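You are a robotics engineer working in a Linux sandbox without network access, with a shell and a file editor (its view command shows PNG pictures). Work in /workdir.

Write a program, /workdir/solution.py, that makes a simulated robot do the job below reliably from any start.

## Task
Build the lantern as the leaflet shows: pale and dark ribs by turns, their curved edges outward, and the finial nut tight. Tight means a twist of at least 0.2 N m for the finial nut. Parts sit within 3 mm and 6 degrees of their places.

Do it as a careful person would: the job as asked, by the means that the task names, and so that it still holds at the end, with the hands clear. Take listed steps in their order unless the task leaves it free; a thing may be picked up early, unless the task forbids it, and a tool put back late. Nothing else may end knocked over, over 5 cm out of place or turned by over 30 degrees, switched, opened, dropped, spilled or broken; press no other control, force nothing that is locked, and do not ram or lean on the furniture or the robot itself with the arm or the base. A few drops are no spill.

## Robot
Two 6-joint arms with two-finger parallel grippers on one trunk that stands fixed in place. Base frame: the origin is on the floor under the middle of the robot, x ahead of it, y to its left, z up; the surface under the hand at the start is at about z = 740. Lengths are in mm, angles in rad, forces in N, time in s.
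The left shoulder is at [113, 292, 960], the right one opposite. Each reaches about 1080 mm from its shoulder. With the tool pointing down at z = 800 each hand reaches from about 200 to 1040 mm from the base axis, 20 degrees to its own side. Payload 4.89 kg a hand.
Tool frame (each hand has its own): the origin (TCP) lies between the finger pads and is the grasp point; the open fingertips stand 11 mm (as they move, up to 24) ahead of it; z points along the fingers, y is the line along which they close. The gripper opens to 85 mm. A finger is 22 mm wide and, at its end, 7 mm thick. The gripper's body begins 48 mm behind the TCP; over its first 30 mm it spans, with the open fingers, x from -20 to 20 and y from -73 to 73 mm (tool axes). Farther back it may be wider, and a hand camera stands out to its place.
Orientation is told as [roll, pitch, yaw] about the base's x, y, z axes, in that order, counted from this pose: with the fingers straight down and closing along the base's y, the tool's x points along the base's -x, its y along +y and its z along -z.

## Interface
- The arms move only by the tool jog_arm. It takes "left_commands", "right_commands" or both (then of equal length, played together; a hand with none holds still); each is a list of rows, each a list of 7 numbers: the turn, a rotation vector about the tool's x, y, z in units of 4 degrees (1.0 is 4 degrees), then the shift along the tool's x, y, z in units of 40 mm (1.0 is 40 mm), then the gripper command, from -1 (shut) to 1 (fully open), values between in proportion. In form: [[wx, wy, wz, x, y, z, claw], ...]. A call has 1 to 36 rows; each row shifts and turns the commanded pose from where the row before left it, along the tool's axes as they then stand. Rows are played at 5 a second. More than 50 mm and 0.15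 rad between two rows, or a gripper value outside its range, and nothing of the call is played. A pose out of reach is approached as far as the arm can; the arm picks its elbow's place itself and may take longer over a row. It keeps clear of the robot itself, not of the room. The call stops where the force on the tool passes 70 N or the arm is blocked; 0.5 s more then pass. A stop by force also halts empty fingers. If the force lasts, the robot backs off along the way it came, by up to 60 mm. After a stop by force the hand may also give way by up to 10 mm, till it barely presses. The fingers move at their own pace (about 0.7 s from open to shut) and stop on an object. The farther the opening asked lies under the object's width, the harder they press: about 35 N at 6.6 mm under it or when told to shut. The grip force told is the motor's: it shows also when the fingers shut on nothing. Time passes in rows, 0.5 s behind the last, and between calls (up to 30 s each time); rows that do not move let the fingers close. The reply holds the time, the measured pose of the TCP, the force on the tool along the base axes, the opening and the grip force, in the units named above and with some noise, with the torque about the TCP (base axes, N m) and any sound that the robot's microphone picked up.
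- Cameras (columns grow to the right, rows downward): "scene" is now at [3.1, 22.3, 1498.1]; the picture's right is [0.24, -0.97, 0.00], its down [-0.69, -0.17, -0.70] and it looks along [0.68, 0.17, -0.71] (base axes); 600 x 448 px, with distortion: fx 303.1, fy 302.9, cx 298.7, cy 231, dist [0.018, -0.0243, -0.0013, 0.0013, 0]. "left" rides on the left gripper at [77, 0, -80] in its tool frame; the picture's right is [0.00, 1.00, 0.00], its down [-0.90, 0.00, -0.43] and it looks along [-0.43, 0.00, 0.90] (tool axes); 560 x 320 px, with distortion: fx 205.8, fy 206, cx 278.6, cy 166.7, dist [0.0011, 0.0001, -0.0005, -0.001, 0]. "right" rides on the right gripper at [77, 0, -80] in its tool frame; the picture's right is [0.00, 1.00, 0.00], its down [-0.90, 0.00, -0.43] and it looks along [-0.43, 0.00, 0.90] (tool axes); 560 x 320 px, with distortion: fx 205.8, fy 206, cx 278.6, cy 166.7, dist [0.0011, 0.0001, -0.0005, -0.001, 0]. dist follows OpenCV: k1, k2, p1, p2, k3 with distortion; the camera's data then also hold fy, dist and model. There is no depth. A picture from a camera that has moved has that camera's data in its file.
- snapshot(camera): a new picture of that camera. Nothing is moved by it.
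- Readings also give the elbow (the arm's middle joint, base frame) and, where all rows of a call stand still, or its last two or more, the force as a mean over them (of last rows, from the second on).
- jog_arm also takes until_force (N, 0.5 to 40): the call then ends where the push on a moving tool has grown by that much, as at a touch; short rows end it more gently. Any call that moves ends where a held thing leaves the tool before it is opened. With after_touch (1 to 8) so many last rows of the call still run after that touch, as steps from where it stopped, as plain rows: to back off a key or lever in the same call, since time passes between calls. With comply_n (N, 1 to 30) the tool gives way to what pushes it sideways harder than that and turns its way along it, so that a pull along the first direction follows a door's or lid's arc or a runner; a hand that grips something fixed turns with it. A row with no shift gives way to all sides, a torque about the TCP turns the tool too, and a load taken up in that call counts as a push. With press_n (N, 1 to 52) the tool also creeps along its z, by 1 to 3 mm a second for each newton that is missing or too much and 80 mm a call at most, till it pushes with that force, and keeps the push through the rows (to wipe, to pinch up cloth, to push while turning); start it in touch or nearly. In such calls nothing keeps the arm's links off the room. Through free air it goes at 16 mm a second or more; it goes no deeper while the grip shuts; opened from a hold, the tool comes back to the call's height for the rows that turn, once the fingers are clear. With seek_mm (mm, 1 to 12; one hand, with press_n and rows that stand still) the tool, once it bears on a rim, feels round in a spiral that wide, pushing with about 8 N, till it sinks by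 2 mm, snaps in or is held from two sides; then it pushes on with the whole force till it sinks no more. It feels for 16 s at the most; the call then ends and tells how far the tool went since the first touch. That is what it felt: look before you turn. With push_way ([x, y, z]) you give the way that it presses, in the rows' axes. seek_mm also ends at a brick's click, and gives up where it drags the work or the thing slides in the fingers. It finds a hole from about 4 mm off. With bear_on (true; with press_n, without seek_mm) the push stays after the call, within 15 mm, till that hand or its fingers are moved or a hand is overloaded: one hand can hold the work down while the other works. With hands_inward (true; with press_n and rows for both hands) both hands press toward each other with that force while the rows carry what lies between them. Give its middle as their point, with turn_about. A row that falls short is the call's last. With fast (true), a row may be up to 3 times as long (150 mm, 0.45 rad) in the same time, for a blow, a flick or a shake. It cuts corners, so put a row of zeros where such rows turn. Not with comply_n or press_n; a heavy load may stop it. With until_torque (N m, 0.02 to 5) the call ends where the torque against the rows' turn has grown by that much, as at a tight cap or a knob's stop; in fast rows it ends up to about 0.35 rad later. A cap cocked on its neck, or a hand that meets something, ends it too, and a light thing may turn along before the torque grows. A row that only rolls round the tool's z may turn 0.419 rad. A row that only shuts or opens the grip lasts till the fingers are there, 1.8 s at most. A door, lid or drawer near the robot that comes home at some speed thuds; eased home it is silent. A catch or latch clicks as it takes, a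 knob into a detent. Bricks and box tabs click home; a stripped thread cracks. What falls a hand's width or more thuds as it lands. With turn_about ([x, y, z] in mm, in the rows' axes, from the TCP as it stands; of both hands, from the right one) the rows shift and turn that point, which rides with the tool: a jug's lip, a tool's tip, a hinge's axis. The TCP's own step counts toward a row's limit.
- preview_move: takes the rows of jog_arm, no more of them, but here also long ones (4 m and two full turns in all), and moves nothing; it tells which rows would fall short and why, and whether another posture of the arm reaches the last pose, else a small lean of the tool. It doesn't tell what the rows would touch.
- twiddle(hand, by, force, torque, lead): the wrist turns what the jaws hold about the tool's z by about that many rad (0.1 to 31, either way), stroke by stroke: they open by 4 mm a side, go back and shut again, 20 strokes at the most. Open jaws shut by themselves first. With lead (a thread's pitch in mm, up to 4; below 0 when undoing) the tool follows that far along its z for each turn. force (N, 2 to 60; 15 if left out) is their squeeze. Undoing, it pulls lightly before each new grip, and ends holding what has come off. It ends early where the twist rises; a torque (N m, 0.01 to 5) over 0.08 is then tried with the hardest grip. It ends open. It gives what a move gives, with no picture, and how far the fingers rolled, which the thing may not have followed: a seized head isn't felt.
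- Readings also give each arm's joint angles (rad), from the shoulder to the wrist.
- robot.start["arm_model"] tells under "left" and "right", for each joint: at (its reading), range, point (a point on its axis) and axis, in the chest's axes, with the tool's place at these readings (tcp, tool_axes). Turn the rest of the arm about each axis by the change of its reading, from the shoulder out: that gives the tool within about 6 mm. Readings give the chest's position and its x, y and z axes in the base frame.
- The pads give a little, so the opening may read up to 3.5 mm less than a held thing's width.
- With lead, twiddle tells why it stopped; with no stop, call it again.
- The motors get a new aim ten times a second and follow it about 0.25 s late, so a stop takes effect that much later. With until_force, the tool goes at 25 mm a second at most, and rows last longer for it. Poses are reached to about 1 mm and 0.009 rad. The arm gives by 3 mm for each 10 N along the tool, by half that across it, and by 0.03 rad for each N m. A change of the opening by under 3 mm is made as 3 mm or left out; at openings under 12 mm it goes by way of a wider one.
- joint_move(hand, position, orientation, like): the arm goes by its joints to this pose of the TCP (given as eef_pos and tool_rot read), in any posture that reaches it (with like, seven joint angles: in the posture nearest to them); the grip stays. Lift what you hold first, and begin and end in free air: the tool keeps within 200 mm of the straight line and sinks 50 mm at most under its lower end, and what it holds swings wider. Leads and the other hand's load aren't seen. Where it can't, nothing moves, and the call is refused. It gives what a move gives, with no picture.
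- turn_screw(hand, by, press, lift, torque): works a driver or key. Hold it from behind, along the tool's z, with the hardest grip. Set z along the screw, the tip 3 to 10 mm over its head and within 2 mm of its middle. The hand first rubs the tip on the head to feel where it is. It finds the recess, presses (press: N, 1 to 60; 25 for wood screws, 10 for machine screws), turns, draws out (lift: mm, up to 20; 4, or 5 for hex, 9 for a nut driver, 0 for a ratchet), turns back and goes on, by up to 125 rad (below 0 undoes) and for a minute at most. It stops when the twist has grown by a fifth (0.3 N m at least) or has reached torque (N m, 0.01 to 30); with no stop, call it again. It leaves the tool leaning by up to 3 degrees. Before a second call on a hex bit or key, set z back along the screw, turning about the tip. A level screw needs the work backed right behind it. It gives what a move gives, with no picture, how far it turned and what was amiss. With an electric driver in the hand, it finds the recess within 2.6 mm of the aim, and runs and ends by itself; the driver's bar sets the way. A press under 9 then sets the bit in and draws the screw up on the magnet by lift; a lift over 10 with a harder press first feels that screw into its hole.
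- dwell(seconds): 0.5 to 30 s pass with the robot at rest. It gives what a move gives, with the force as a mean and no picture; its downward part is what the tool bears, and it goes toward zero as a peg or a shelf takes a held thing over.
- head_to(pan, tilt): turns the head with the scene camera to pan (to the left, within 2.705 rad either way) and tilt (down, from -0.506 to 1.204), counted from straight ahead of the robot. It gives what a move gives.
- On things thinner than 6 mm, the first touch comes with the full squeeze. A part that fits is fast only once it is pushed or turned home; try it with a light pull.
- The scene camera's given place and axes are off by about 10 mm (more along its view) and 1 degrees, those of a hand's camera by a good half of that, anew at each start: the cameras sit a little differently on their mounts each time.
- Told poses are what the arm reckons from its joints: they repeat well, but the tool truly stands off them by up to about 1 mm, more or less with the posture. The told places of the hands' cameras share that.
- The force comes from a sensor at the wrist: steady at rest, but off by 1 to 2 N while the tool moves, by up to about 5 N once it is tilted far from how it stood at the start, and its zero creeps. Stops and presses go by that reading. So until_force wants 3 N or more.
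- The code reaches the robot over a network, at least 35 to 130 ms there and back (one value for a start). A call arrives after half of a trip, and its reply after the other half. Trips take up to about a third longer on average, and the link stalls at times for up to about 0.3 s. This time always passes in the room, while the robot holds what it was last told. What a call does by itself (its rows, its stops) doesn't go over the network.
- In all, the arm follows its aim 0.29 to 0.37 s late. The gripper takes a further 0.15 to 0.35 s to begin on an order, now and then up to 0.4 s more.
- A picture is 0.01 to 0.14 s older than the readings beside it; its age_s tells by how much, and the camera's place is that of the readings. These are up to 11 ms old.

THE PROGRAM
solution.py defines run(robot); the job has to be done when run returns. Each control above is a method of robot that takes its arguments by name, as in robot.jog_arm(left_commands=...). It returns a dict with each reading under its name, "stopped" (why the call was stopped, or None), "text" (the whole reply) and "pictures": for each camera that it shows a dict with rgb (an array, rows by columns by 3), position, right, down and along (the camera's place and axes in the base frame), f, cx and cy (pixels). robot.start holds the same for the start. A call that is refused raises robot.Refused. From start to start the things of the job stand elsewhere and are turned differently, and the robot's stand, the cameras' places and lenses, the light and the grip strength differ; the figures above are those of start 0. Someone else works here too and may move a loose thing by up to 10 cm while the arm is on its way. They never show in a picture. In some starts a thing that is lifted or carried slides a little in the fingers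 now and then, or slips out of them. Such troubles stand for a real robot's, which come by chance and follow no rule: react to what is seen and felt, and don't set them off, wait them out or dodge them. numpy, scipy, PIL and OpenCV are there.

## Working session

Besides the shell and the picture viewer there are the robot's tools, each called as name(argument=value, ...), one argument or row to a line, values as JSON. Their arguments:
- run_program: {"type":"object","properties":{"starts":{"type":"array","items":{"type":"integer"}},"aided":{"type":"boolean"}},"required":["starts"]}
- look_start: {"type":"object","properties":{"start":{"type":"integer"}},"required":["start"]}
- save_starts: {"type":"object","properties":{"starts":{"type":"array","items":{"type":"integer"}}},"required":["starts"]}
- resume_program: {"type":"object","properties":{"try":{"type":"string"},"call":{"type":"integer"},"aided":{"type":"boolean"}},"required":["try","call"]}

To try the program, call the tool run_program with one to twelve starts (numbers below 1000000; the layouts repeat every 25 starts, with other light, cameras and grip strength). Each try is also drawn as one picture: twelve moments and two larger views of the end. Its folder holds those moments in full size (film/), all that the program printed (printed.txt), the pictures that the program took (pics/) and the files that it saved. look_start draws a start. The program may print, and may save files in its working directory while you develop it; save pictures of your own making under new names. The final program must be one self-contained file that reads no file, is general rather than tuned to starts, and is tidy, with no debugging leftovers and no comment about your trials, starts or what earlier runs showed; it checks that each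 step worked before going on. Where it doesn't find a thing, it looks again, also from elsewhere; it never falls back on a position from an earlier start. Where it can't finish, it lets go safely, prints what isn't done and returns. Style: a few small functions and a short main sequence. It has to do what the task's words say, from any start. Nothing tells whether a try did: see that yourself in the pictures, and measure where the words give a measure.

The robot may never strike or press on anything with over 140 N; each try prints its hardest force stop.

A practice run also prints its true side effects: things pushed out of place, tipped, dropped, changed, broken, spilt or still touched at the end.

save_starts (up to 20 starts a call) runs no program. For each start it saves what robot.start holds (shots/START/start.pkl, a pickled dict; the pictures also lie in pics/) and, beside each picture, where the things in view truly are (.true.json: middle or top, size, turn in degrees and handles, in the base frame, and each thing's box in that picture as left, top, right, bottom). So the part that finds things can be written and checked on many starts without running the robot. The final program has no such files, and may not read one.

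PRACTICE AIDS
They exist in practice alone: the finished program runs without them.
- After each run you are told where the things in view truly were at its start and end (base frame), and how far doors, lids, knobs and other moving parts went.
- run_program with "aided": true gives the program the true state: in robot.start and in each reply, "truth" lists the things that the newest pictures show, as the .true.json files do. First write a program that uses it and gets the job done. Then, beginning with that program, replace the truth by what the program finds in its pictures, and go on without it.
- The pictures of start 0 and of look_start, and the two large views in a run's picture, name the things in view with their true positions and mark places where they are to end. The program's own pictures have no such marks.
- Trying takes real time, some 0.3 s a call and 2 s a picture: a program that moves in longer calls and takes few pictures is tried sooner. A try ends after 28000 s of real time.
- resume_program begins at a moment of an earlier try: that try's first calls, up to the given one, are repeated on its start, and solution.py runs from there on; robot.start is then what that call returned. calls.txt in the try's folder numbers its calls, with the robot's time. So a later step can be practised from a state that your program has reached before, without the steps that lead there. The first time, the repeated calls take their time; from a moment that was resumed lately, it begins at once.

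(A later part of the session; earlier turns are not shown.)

run_program(
  starts=[340,341,342,343,345,346,347,348],
  aided=true,
)

```text
start 340: the program ran to its end; ended at 935 s after 362 calls; force stops 0; side effects: none; picture: runs/020_start340/film.png
truly, at the start (base frame, mm): battery puck middle [825.0, 457.0, 758.0], turned -80.0 degrees; lamp ring middle [638.0, 157.0, 756.0], turned -57.0 degrees; tube shade middle [992.0, 227.0, 789.0], turned 72.0 degrees; pale rib middle [879.0, 505.0, 813.0], turned 45.0 degrees; dark rib middle [549.0, 104.0, 813.0], turned -135.0 degrees; pale rib middle [584.0, 68.0, 813.0], turned -135.0 degrees; dark rib middle [915.0, 469.0, 813.0], turned 45.0 degrees; pale rib middle [985.0, 398.0, 813.0], turned 45.0 degrees; dark rib middle [514.0, 139.0, 813.0], turned -135.0 degrees; pale rib middle [620.0, 33.0, 813.0], turned -135.0 degrees; dark rib middle [950.0, 434.0, 813.0], turned 45.0 degrees; slotted crown middle [747.0, 71.0, 760.0], turned 148.0 degrees; lantern roof middle [861.0, 238.0, 761.0], turned 101.0 degrees; finial nut middle [550.0, 221.0, 762.0], turned -144.0 degrees; address label middle [525.0, -108.0, 815.0], turned -135.0 degrees; label feeder middle [559.0, -142.0, 777.0], turned -135.0 degrees
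truly, at the end (base frame, mm): tube shade middle [730.0, 290.0, 825.0], turned 40.0 degrees; pale rib middle [730.0, 344.0, 823.0], turned 89.0 degrees; dark rib middle [691.0, 253.0, 823.0], turned -136.0 degrees; pale rib middle [729.0, 237.0, 823.0], turned -91.0 degrees; dark rib middle [766.0, 252.0, 823.0], turned -46.0 degrees; pale rib middle [783.0, 290.0, 823.0], turned -1.0 degrees; dark rib middle [692.0, 328.0, 823.0], turned 134.0 degrees; pale rib middle [676.0, 291.0, 823.0], turned 179.0 degrees; slotted crown middle [729.0, 290.0, 886.0], turned 179.0 degrees; lantern roof middle [729.0, 290.0, 907.0], turned -21.0 degrees; finial nut middle [729.0, 290.0, 930.0], turned 47.0 degrees; lantern foot middle [729.0, 290.0, 840.0], turned -136.0 degrees; lantern kit board middle [753.0, 265.0, 753.0], turned -135.0 degrees; address label middle [525.0, -108.0, 815.0], turned -135.0 degrees; label feeder middle [559.0, -142.0, 777.0], turned -135.0 degrees
The puck: it slipped out of the fingers.
The shade: it slipped out of the fingers.
The roof: it slipped out of the fingers.
The roof: there is no clear way for the hand.
The roof: the left hand was held up.
The lantern is built and its nut is tight.
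t 934.7 calls 359

start 341: the program ran to its end; ended at 1134 s after 433 calls; force stops 0; side effects: none; picture: runs/020_start341/film.png
truly, at the start (base frame, mm): battery puck middle [689.0, 420.0, 755.0], turned -53.0 degrees; lamp ring middle [667.0, 179.0, 756.0], turned -163.0 degrees; tube shade middle [996.0, 253.0, 789.0], turned 95.0 degrees; pale rib middle [879.0, 505.0, 813.0], turned 45.0 degrees; dark rib middle [549.0, 104.0, 813.0], turned -135.0 degrees; pale rib middle [584.0, 68.0, 813.0], turned -135.0 degrees; dark rib middle [915.0, 469.0, 813.0], turned 45.0 degrees; pale rib middle [985.0, 398.0, 813.0], turned 45.0 degrees; dark rib middle [514.0, 139.0, 813.0], turned -135.0 degrees; pale rib middle [620.0, 33.0, 813.0], turned -135.0 degrees; dark rib middle [950.0, 434.0, 813.0], turned 45.0 degrees; slotted crown middle [778.0, 99.0, 760.0], turned -103.0 degrees; lantern roof middle [875.0, 235.0, 761.0], turned -28.0 degrees; finial nut middle [573.0, 156.0, 762.0], turned -120.0 degrees; address label middle [525.0, -108.0, 815.0], turned -135.0 degrees; label feeder middle [559.0, -142.0, 777.0], turned -135.0 degrees
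truly, at the end (base frame, mm): tube shade middle [729.0, 290.0, 825.0], turned 46.0 degrees; pale rib middle [728.0, 344.0, 823.0], turned 90.0 degrees; dark rib middle [690.0, 252.0, 823.0], turned -134.0 degrees; pale rib middle [728.0, 237.0, 823.0], turned -90.0 degrees; dark rib middle [766.0, 253.0, 823.0], turned -45.0 degrees; pale rib middle [781.0, 290.0, 823.0], turned 0.0 degrees; dark rib middle [690.0, 328.0, 823.0], turned 135.0 degrees; pale rib middle [674.0, 290.0, 823.0], turned -180.0 degrees; dark rib middle [766.0, 328.0, 823.0], turned 45.0 degrees; slotted crown middle [728.0, 290.0, 886.0], turned -90.0 degrees; lantern roof middle [727.0, 290.0, 907.0], turned 157.0 degrees; finial nut middle [728.0, 290.0, 930.0], turned -143.0 degrees; lantern foot middle [728.0, 290.0, 840.0], turned -135.0 degrees; lantern kit board middle [753.0, 265.0, 753.0], turned -135.0 degrees; address label middle [525.0, -108.0, 815.0], turned -135.0 degrees; label feeder middle [559.0, -142.0, 777.0], turned -135.0 degrees
The puck: it slipped out of the fingers.
The puck: there is no way to grip it.
The shade: it slipped out of the fingers.
The shade: there is no clear way for the hand.
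The roof: it slipped out of the fingers.
The roof: there is no clear way for the hand.
The roof: the left hand was held up.
The roof: it slipped out of the fingers.
The lantern is built and its nut is tight.
t 1134.2 calls 430

start 342: the program ran to its end; ended at 196 s after 117 calls; force stops 0; side effects: none; picture: runs/020_start342/film.png
truly, at the start (base frame, mm): battery puck middle [793.0, 477.0, 758.0], turned 95.0 degrees; lamp ring middle [716.0, 430.0, 755.0], turned 129.0 degrees; tube shade middle [904.0, 322.0, 799.0], turned -123.0 degrees; pale rib middle [879.0, 505.0, 813.0], turned 45.0 degrees; dark rib middle [549.0, 104.0, 813.0], turned -135.0 degrees; pale rib middle [584.0, 68.0, 813.0], turned -135.0 degrees; dark rib middle [915.0, 469.0, 813.0], turned 45.0 degrees; pale rib middle [985.0, 398.0, 813.0], turned 45.0 degrees; dark rib middle [514.0, 139.0, 813.0], turned -135.0 degrees; pale rib middle [620.0, 33.0, 813.0], turned -135.0 degrees; dark rib middle [950.0, 434.0, 813.0], turned 45.0 degrees; slotted crown middle [709.0, 133.0, 760.0], turned -135.0 degrees; lantern roof middle [923.0, 206.0, 757.0], turned 124.0 degrees; finial nut middle [592.0, 231.0, 762.0], turned 100.0 degrees; address label middle [525.0, -108.0, 815.0], turned -135.0 degrees; label feeder middle [559.0, -142.0, 777.0], turned -135.0 degrees
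truly, at the end (base frame, mm): battery puck middle [728.0, 290.0, 784.0], turned 71.0 degrees; tube shade middle [904.0, 322.0, 799.0], turned -123.0 degrees; pale rib middle [879.0, 505.0, 813.0], turned 45.0 degrees; dark rib middle [549.0, 104.0, 813.0], turned -135.0 degrees; pale rib middle [584.0, 68.0, 813.0], turned -135.0 degrees; dark rib middle [915.0, 469.0, 813.0], turned 45.0 degrees; pale rib middle [985.0, 398.0, 813.0], turned 45.0 degrees; dark rib middle [514.0, 139.0, 813.0], turned -135.0 degrees; pale rib middle [620.0, 33.0, 813.0], turned -135.0 degrees; dark rib middle [950.0, 434.0, 813.0], turned 45.0 degrees; slotted crown middle [708.0, 133.0, 760.0], turned -135.0 degrees; lantern roof middle [923.0, 206.0, 757.0], turned 124.0 degrees; finial nut middle [592.0, 231.0, 762.0], turned 100.0 degrees; address label middle [525.0, -108.0, 815.0], turned -135.0 degrees; label feeder middle [559.0, -142.0, 777.0], turned -135.0 degrees
The ring: the left hand was held up.
The ring: the left hand was held up.
The ring: the left hand was held up.
The ring: the left hand was held up.
The ring: the left hand was held up.
The ring: the left hand was held up.
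The ring: the left hand was held up.
The ring: the left hand was held up.
The ring: the left hand was held up.
The ring: the left hand was held up.
The ring: the left hand was held up.
The ring: the left hand was held up.
The ring: the left hand was held up.
The ring: the left hand was held up.
The ring: the left hand was held up.
The ring: the left hand was held up.
Stopped: the ring doesn't get to its place. Not mounted: ring, shade, pale rib, pale rib, pale rib, pale rib, dark rib, dark rib, dark rib, dark rib, crown, roof, nut.
t 196.1 calls 117

start 343: the program ran to its end; ended at 898 s after 434 calls; force stops 0; side effects: none; picture: runs/020_start343/film.png
truly, at the start (base frame, mm): battery puck middle [812.0, 367.0, 758.0], turned 144.0 degrees; lamp ring middle [520.0, -2.0, 752.0], turned -175.0 degrees; tube shade middle [1090.0, 372.0, 795.0], turned -1.0 degrees; pale rib middle [879.0, 505.0, 813.0], turned 45.0 degrees; dark rib middle [549.0, 104.0, 813.0], turned -135.0 degrees; pale rib middle [584.0, 68.0, 813.0], turned -135.0 degrees; dark rib middle [915.0, 469.0, 813.0], turned 45.0 degrees; pale rib middle [985.0, 398.0, 813.0], turned 45.0 degrees; dark rib middle [514.0, 139.0, 813.0], turned -135.0 degrees; pale rib middle [620.0, 33.0, 813.0], turned -135.0 degrees; dark rib middle [950.0, 434.0, 813.0], turned 45.0 degrees; slotted crown middle [762.0, 59.0, 758.0], turned 111.0 degrees; lantern roof middle [882.0, 156.0, 756.0], turned -94.0 degrees; finial nut middle [595.0, 235.0, 762.0], turned 132.0 degrees; address label middle [525.0, -108.0, 815.0], turned -135.0 degrees; label feeder middle [559.0, -142.0, 777.0], turned -135.0 degrees
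truly, at the end (base frame, mm): tube shade middle [728.0, 291.0, 825.0], turned -21.0 degrees; dark rib middle [691.0, 252.0, 823.0], turned -135.0 degrees; pale rib middle [729.0, 237.0, 823.0], turned -90.0 degrees; dark rib middle [767.0, 253.0, 823.0], turned -45.0 degrees; pale rib middle [782.0, 291.0, 823.0], turned 0.0 degrees; pale rib middle [675.0, 290.0, 823.0], turned -180.0 degrees; slotted crown middle [770.0, 66.0, 756.0], turned -149.0 degrees; lantern roof middle [882.0, 156.0, 756.0], turned -94.0 degrees; finial nut middle [595.0, 235.0, 762.0], turned 132.0 degrees; lantern leaflet middle [989.0, -4.0, 873.0], turned -135.0 degrees; lantern foot middle [729.0, 290.0, 840.0], turned -135.0 degrees; lantern kit board middle [753.0, 265.0, 753.0], turned -135.0 degrees; address label middle [525.0, -108.0, 815.0], turned -135.0 degrees; label feeder middle [559.0, -142.0, 777.0], turned -135.0 degrees
The puck: it slipped out of the fingers.
The crown: it slipped out of the fingers.
The crown: the fingers didn't shut on it.
The crown: the fingers didn't shut on it.
The crown: the fingers didn't shut on it.
The crown: the fingers didn't shut on it.
The crown: the fingers didn't shut on it.
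The crown: the fingers didn't shut on it.
The crown: the fingers didn't shut on it.
The crown: the fingers didn't shut on it.
The crown: the fingers didn't shut on it.
The crown: the fingers didn't shut on it.
The crown: the fingers didn't shut on it.
The crown: the fingers didn't shut on it.
The crown: the fingers didn't shut on it.
The crown: the fingers didn't shut on it.
The crown: the fingers didn't shut on it.
Stopped: the crown doesn't get to its place. Not mounted: crown, roof, nut.
t 898.3 calls 432

start 345: the program ran to its end; ended at 648 s after 283 calls; force stops 0; side effects: none; picture: runs/020_start345/film.png
truly, at the start (base frame, mm): battery puck middle [827.0, 525.0, 758.0], turned -98.0 degrees; lamp ring middle [531.0, 253.0, 753.0], turned 5.0 degrees; tube shade middle [922.0, 332.0, 799.0], turned -52.0 degrees; pale rib middle [879.0, 505.0, 813.0], turned 45.0 degrees; dark rib middle [549.0, 104.0, 813.0], turned -135.0 degrees; pale rib middle [584.0, 68.0, 813.0], turned -135.0 degrees; dark rib middle [915.0, 469.0, 813.0], turned 45.0 degrees; pale rib middle [985.0, 398.0, 813.0], turned 45.0 degrees; dark rib middle [514.0, 139.0, 813.0], turned -135.0 degrees; pale rib middle [620.0, 33.0, 813.0], turned -135.0 degrees; dark rib middle [950.0, 434.0, 813.0], turned 45.0 degrees; slotted crown middle [706.0, -9.0, 758.0], turned 49.0 degrees; lantern roof middle [975.0, 273.0, 758.0], turned 137.0 degrees; finial nut middle [583.0, 165.0, 762.0], turned -135.0 degrees; address label middle [525.0, -108.0, 815.0], turned -135.0 degrees; label feeder middle [559.0, -142.0, 777.0], turned -135.0 degrees
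truly, at the end (base frame, mm): tube shade middle [728.0, 292.0, 825.0], turned -82.0 degrees; pale rib middle [727.0, 344.0, 823.0], turned 91.0 degrees; dark rib middle [691.0, 252.0, 823.0], turned -135.0 degrees; pale rib middle [729.0, 237.0, 823.0], turned -89.0 degrees; dark rib middle [766.0, 254.0, 823.0], turned -43.0 degrees; pale rib middle [781.0, 292.0, 823.0], turned 2.0 degrees; dark rib middle [689.0, 328.0, 823.0], turned 135.0 degrees; pale rib middle [674.0, 290.0, 823.0], turned -179.0 degrees; dark rib middle [765.0, 329.0, 823.0], turned 46.0 degrees; slotted crown middle [737.0, 76.0, 760.0], turned -61.0 degrees; lantern roof middle [975.0, 273.0, 758.0], turned 137.0 degrees; finial nut middle [583.0, 165.0, 762.0], turned -135.0 degrees; lantern kit board middle [753.0, 265.0, 753.0], turned -135.0 degrees; lantern foot middle [728.0, 291.0, 840.0], turned -134.0 degrees; address label middle [525.0, -108.0, 815.0], turned -135.0 degrees; lantern leaflet middle [1022.0, 41.0, 873.0], turned -133.0 degrees
The crown: it slipped out of the fingers.
  File "solution.py", line 677, in room
    return min(clearance(balls, things), clutter.min())
               ~~~~~~~~~^^^^^^^^^^^^^^^
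  File "solution.py", line 253, in clearance
    return min(distances(balls, solid).min() for solid in solids)
  File "solution.py", line 253, in <genexpr>
    return min(distances(balls, solid).min() for solid in solids)
               ~~~~~~~~~~~~~~~~~~~~~~~~~~~^^
    return umr_minimum(a, axis, None, out, keepdims, initial, where)
ValueError: zero-size array to reduction operation minimum which has no identity

t 647.9 calls 282

start 346: the program ran to its end; ended at 412 s after 206 calls; force stops 0; side effects: lan lamp on the floor; picture: runs/020_start346/film.png
truly, at the start (base frame, mm): battery puck middle [892.0, 595.0, 758.0], turned -63.0 degrees; lamp ring middle [443.0, 157.0, 755.0], turned 107.0 degrees; tube shade middle [1017.0, 247.0, 789.0], turned -56.0 degrees; pale rib middle [879.0, 505.0, 813.0], turned 45.0 degrees; dark rib middle [549.0, 104.0, 813.0], turned -135.0 degrees; pale rib middle [584.0, 68.0, 813.0], turned -135.0 degrees; dark rib middle [915.0, 469.0, 813.0], turned 45.0 degrees; pale rib middle [985.0, 398.0, 813.0], turned 45.0 degrees; dark rib middle [514.0, 139.0, 813.0], turned -135.0 degrees; pale rib middle [620.0, 33.0, 813.0], turned -135.0 degrees; dark rib middle [950.0, 434.0, 813.0], turned 45.0 degrees; slotted crown middle [709.0, 133.0, 760.0], turned -135.0 degrees; lantern roof middle [819.0, 222.0, 761.0], turned 143.0 degrees; finial nut middle [613.0, 265.0, 762.0], turned 24.0 degrees; address label middle [525.0, -108.0, 815.0], turned -135.0 degrees; label feeder middle [559.0, -142.0, 777.0], turned -135.0 degrees
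truly, at the end (base frame, mm): 
The ring: it slipped out of the fingers.
The ring: there is no way to grip it.
The ring: there is no way to grip it.
The ring: there is no way to grip it.
The ring: there is no way to grip it.
The ring: there is no way to grip it.
The ring: there is no way to grip it.
The ring: there is no way to grip it.
The ring: there is no way to grip it.
The ring: there is no way to grip it.
The ring: there is no way to grip it.
The ring: there is no way to grip it.
The ring: there is no way to grip it.
The ring: there is no way to grip it.
The ring: there is no way to grip it.
The ring: there is no way to grip it.
Stopped: the ring doesn't get to its place. Not mounted: ring, shade, pale rib, pale rib, pale rib, pale rib, dark rib, dark rib, dark rib, dark rib, crown, roof, nut.
t 412.3 calls 205

start 347: the program ran to its end; ended at 974 s after 371 calls; force stops 0; side effects: none; picture: runs/020_start347/film.png
truly, at the start (base frame, mm): battery puck middle [887.0, 426.0, 758.0], turned -49.0 degrees; lamp ring middle [635.0, 297.0, 756.0], turned 81.0 degrees; tube shade middle [846.0, 257.0, 799.0], turned 172.0 degrees; pale rib middle [879.0, 575.0, 813.0], turned 45.0 degrees; dark rib middle [549.0, 174.0, 813.0], turned -135.0 degrees; pale rib middle [584.0, 139.0, 813.0], turned -135.0 degrees; dark rib middle [915.0, 540.0, 813.0], turned 45.0 degrees; pale rib middle [985.0, 469.0, 813.0], turned 45.0 degrees; dark rib middle [514.0, 210.0, 813.0], turned -135.0 degrees; pale rib middle [620.0, 104.0, 813.0], turned -135.0 degrees; dark rib middle [950.0, 505.0, 813.0], turned 45.0 degrees; slotted crown middle [691.0, 182.0, 760.0], turned 48.0 degrees; lantern roof middle [1038.0, 399.0, 757.0],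 turned 29.0 degrees; finial nut middle [552.0, 244.0, 762.0], turned -113.0 degrees; address label middle [525.0, -37.0, 815.0], turned -135.0 degrees; label feeder middle [559.0, -71.0, 777.0], turned -135.0 degrees
truly, at the end (base frame, mm): tube shade middle [728.0, 361.0, 825.0], turned 174.0 degrees; pale rib middle [730.0, 414.0, 823.0], turned 89.0 degrees; dark rib middle [691.0, 323.0, 823.0], turned -135.0 degrees; pale rib middle [729.0, 307.0, 823.0], turned -90.0 degrees; dark rib middle [767.0, 323.0, 823.0], turned -45.0 degrees; dark rib middle [692.0, 399.0, 823.0], turned 135.0 degrees; pale rib middle [676.0, 361.0, 823.0], turned 180.0 degrees; slotted crown middle [729.0, 361.0, 886.0], turned 45.0 degrees; lantern roof middle [730.0, 360.0, 907.0], turned 98.0 degrees; finial nut middle [729.0, 361.0, 930.0], turned 176.0 degrees; lantern foot middle [729.0, 361.0, 840.0], turned -135.0 degrees; lantern kit board middle [753.0, 336.0, 753.0], turned -135.0 degrees
The puck: it slipped out of the fingers.
The ring: it slipped out of the fingers.
The roof: it slipped out of the fingers.
The lantern is built and its nut is tight.
t 973.9 calls 368

start 348: the program ran to its end; ended at 920 s after 358 calls; force stops 0; side effects: none; picture: runs/020_start348/film.png
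truly, at the start (base frame, mm): battery puck middle [827.0, 436.0, 758.0], turned -64.0 degrees; lamp ring middle [487.0, 252.0, 756.0], turned 56.0 degrees; tube shade middle [880.0, 293.0, 799.0], turned -12.0 degrees; pale rib middle [879.0, 575.0, 813.0], turned 45.0 degrees; dark rib middle [549.0, 174.0, 813.0], turned -135.0 degrees; pale rib middle [584.0, 139.0, 813.0], turned -135.0 degrees; dark rib middle [915.0, 540.0, 813.0], turned 45.0 degrees; pale rib middle [985.0, 469.0, 813.0], turned 45.0 degrees; dark rib middle [514.0, 210.0, 813.0], turned -135.0 degrees; pale rib middle [620.0, 104.0, 813.0], turned -135.0 degrees; dark rib middle [950.0, 505.0, 813.0], turned 45.0 degrees; slotted crown middle [783.0, 150.0, 758.0], turned 174.0 degrees; lantern roof middle [1034.0, 423.0, 761.0], turned -54.0 degrees; finial nut middle [614.0, 284.0, 762.0], turned -75.0 degrees; address label middle [525.0, -37.0, 815.0], turned -135.0 degrees; label feeder middle [559.0, -71.0, 777.0], turned -135.0 degrees
truly, at the end (base frame, mm): tube shade middle [728.0, 360.0, 825.0], turned -32.0 degrees; pale rib middle [730.0, 413.0, 823.0], turned 89.0 degrees; dark rib middle [691.0, 323.0, 823.0], turned -135.0 degrees; pale rib middle [728.0, 306.0, 823.0], turned -91.0 degrees; dark rib middle [766.0, 321.0, 823.0], turned -46.0 degrees; dark rib middle [692.0, 398.0, 823.0], turned 134.0 degrees; pale rib middle [676.0, 361.0, 823.0], turned 179.0 degrees; dark rib middle [768.0, 397.0, 823.0], turned 44.0 degrees; slotted crown middle [729.0, 360.0, 886.0], turned -91.0 degrees; lantern roof middle [729.0, 360.0, 907.0], turned -54.0 degrees; finial nut middle [729.0, 360.0, 930.0], turned -58.0 degrees; lantern foot middle [729.0, 360.0, 840.0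], turned -136.0 degrees; lantern kit board middle [753.0, 336.0, 753.0], turned -135.0 degrees
The puck: it slipped out of the fingers.
The ring: it slipped out of the fingers.
The crown: it slipped out of the fingers.
The lantern is built and its nut is tight.
t 919.6 calls 355
```

```bash
cd /workdir; ls dev src; wc -l src/*.py
```

```text
dev:
build.sh
c1.py
c2.py
drop.py
e1.py
e2.py
e3.py
e4.py
ed.py
head.py
lib.py
logv.py
mont.py
mot.py
p1.py
q1.py
q10.py
q2.py
q3.py
q4.py
q5.py
q6.py
q7.py
q8.py
q9.py
r1.py
r2.py
r3.py
r4.py
r5.py
r6.py
r7.py
r8.py
rect.py
s1.py
s2.py
s3.py
s4.py
s5.py
s6.py
s7.py
see.py
show.sh
t1.py
t2.py
tab.py
truth.pkl
truth.py
truthposes.py
up.py
wrap.py

src:
a_geom.py
b_see.py
c_bench.py
d_hand.py
e_find.py
f_job.py
  253 src/a_geom.py
  365 src/b_see.py
  429 src/c_bench.py
  117 src/d_hand.py
  171 src/e_find.py
  210 src/f_job.py
 1545 total
```

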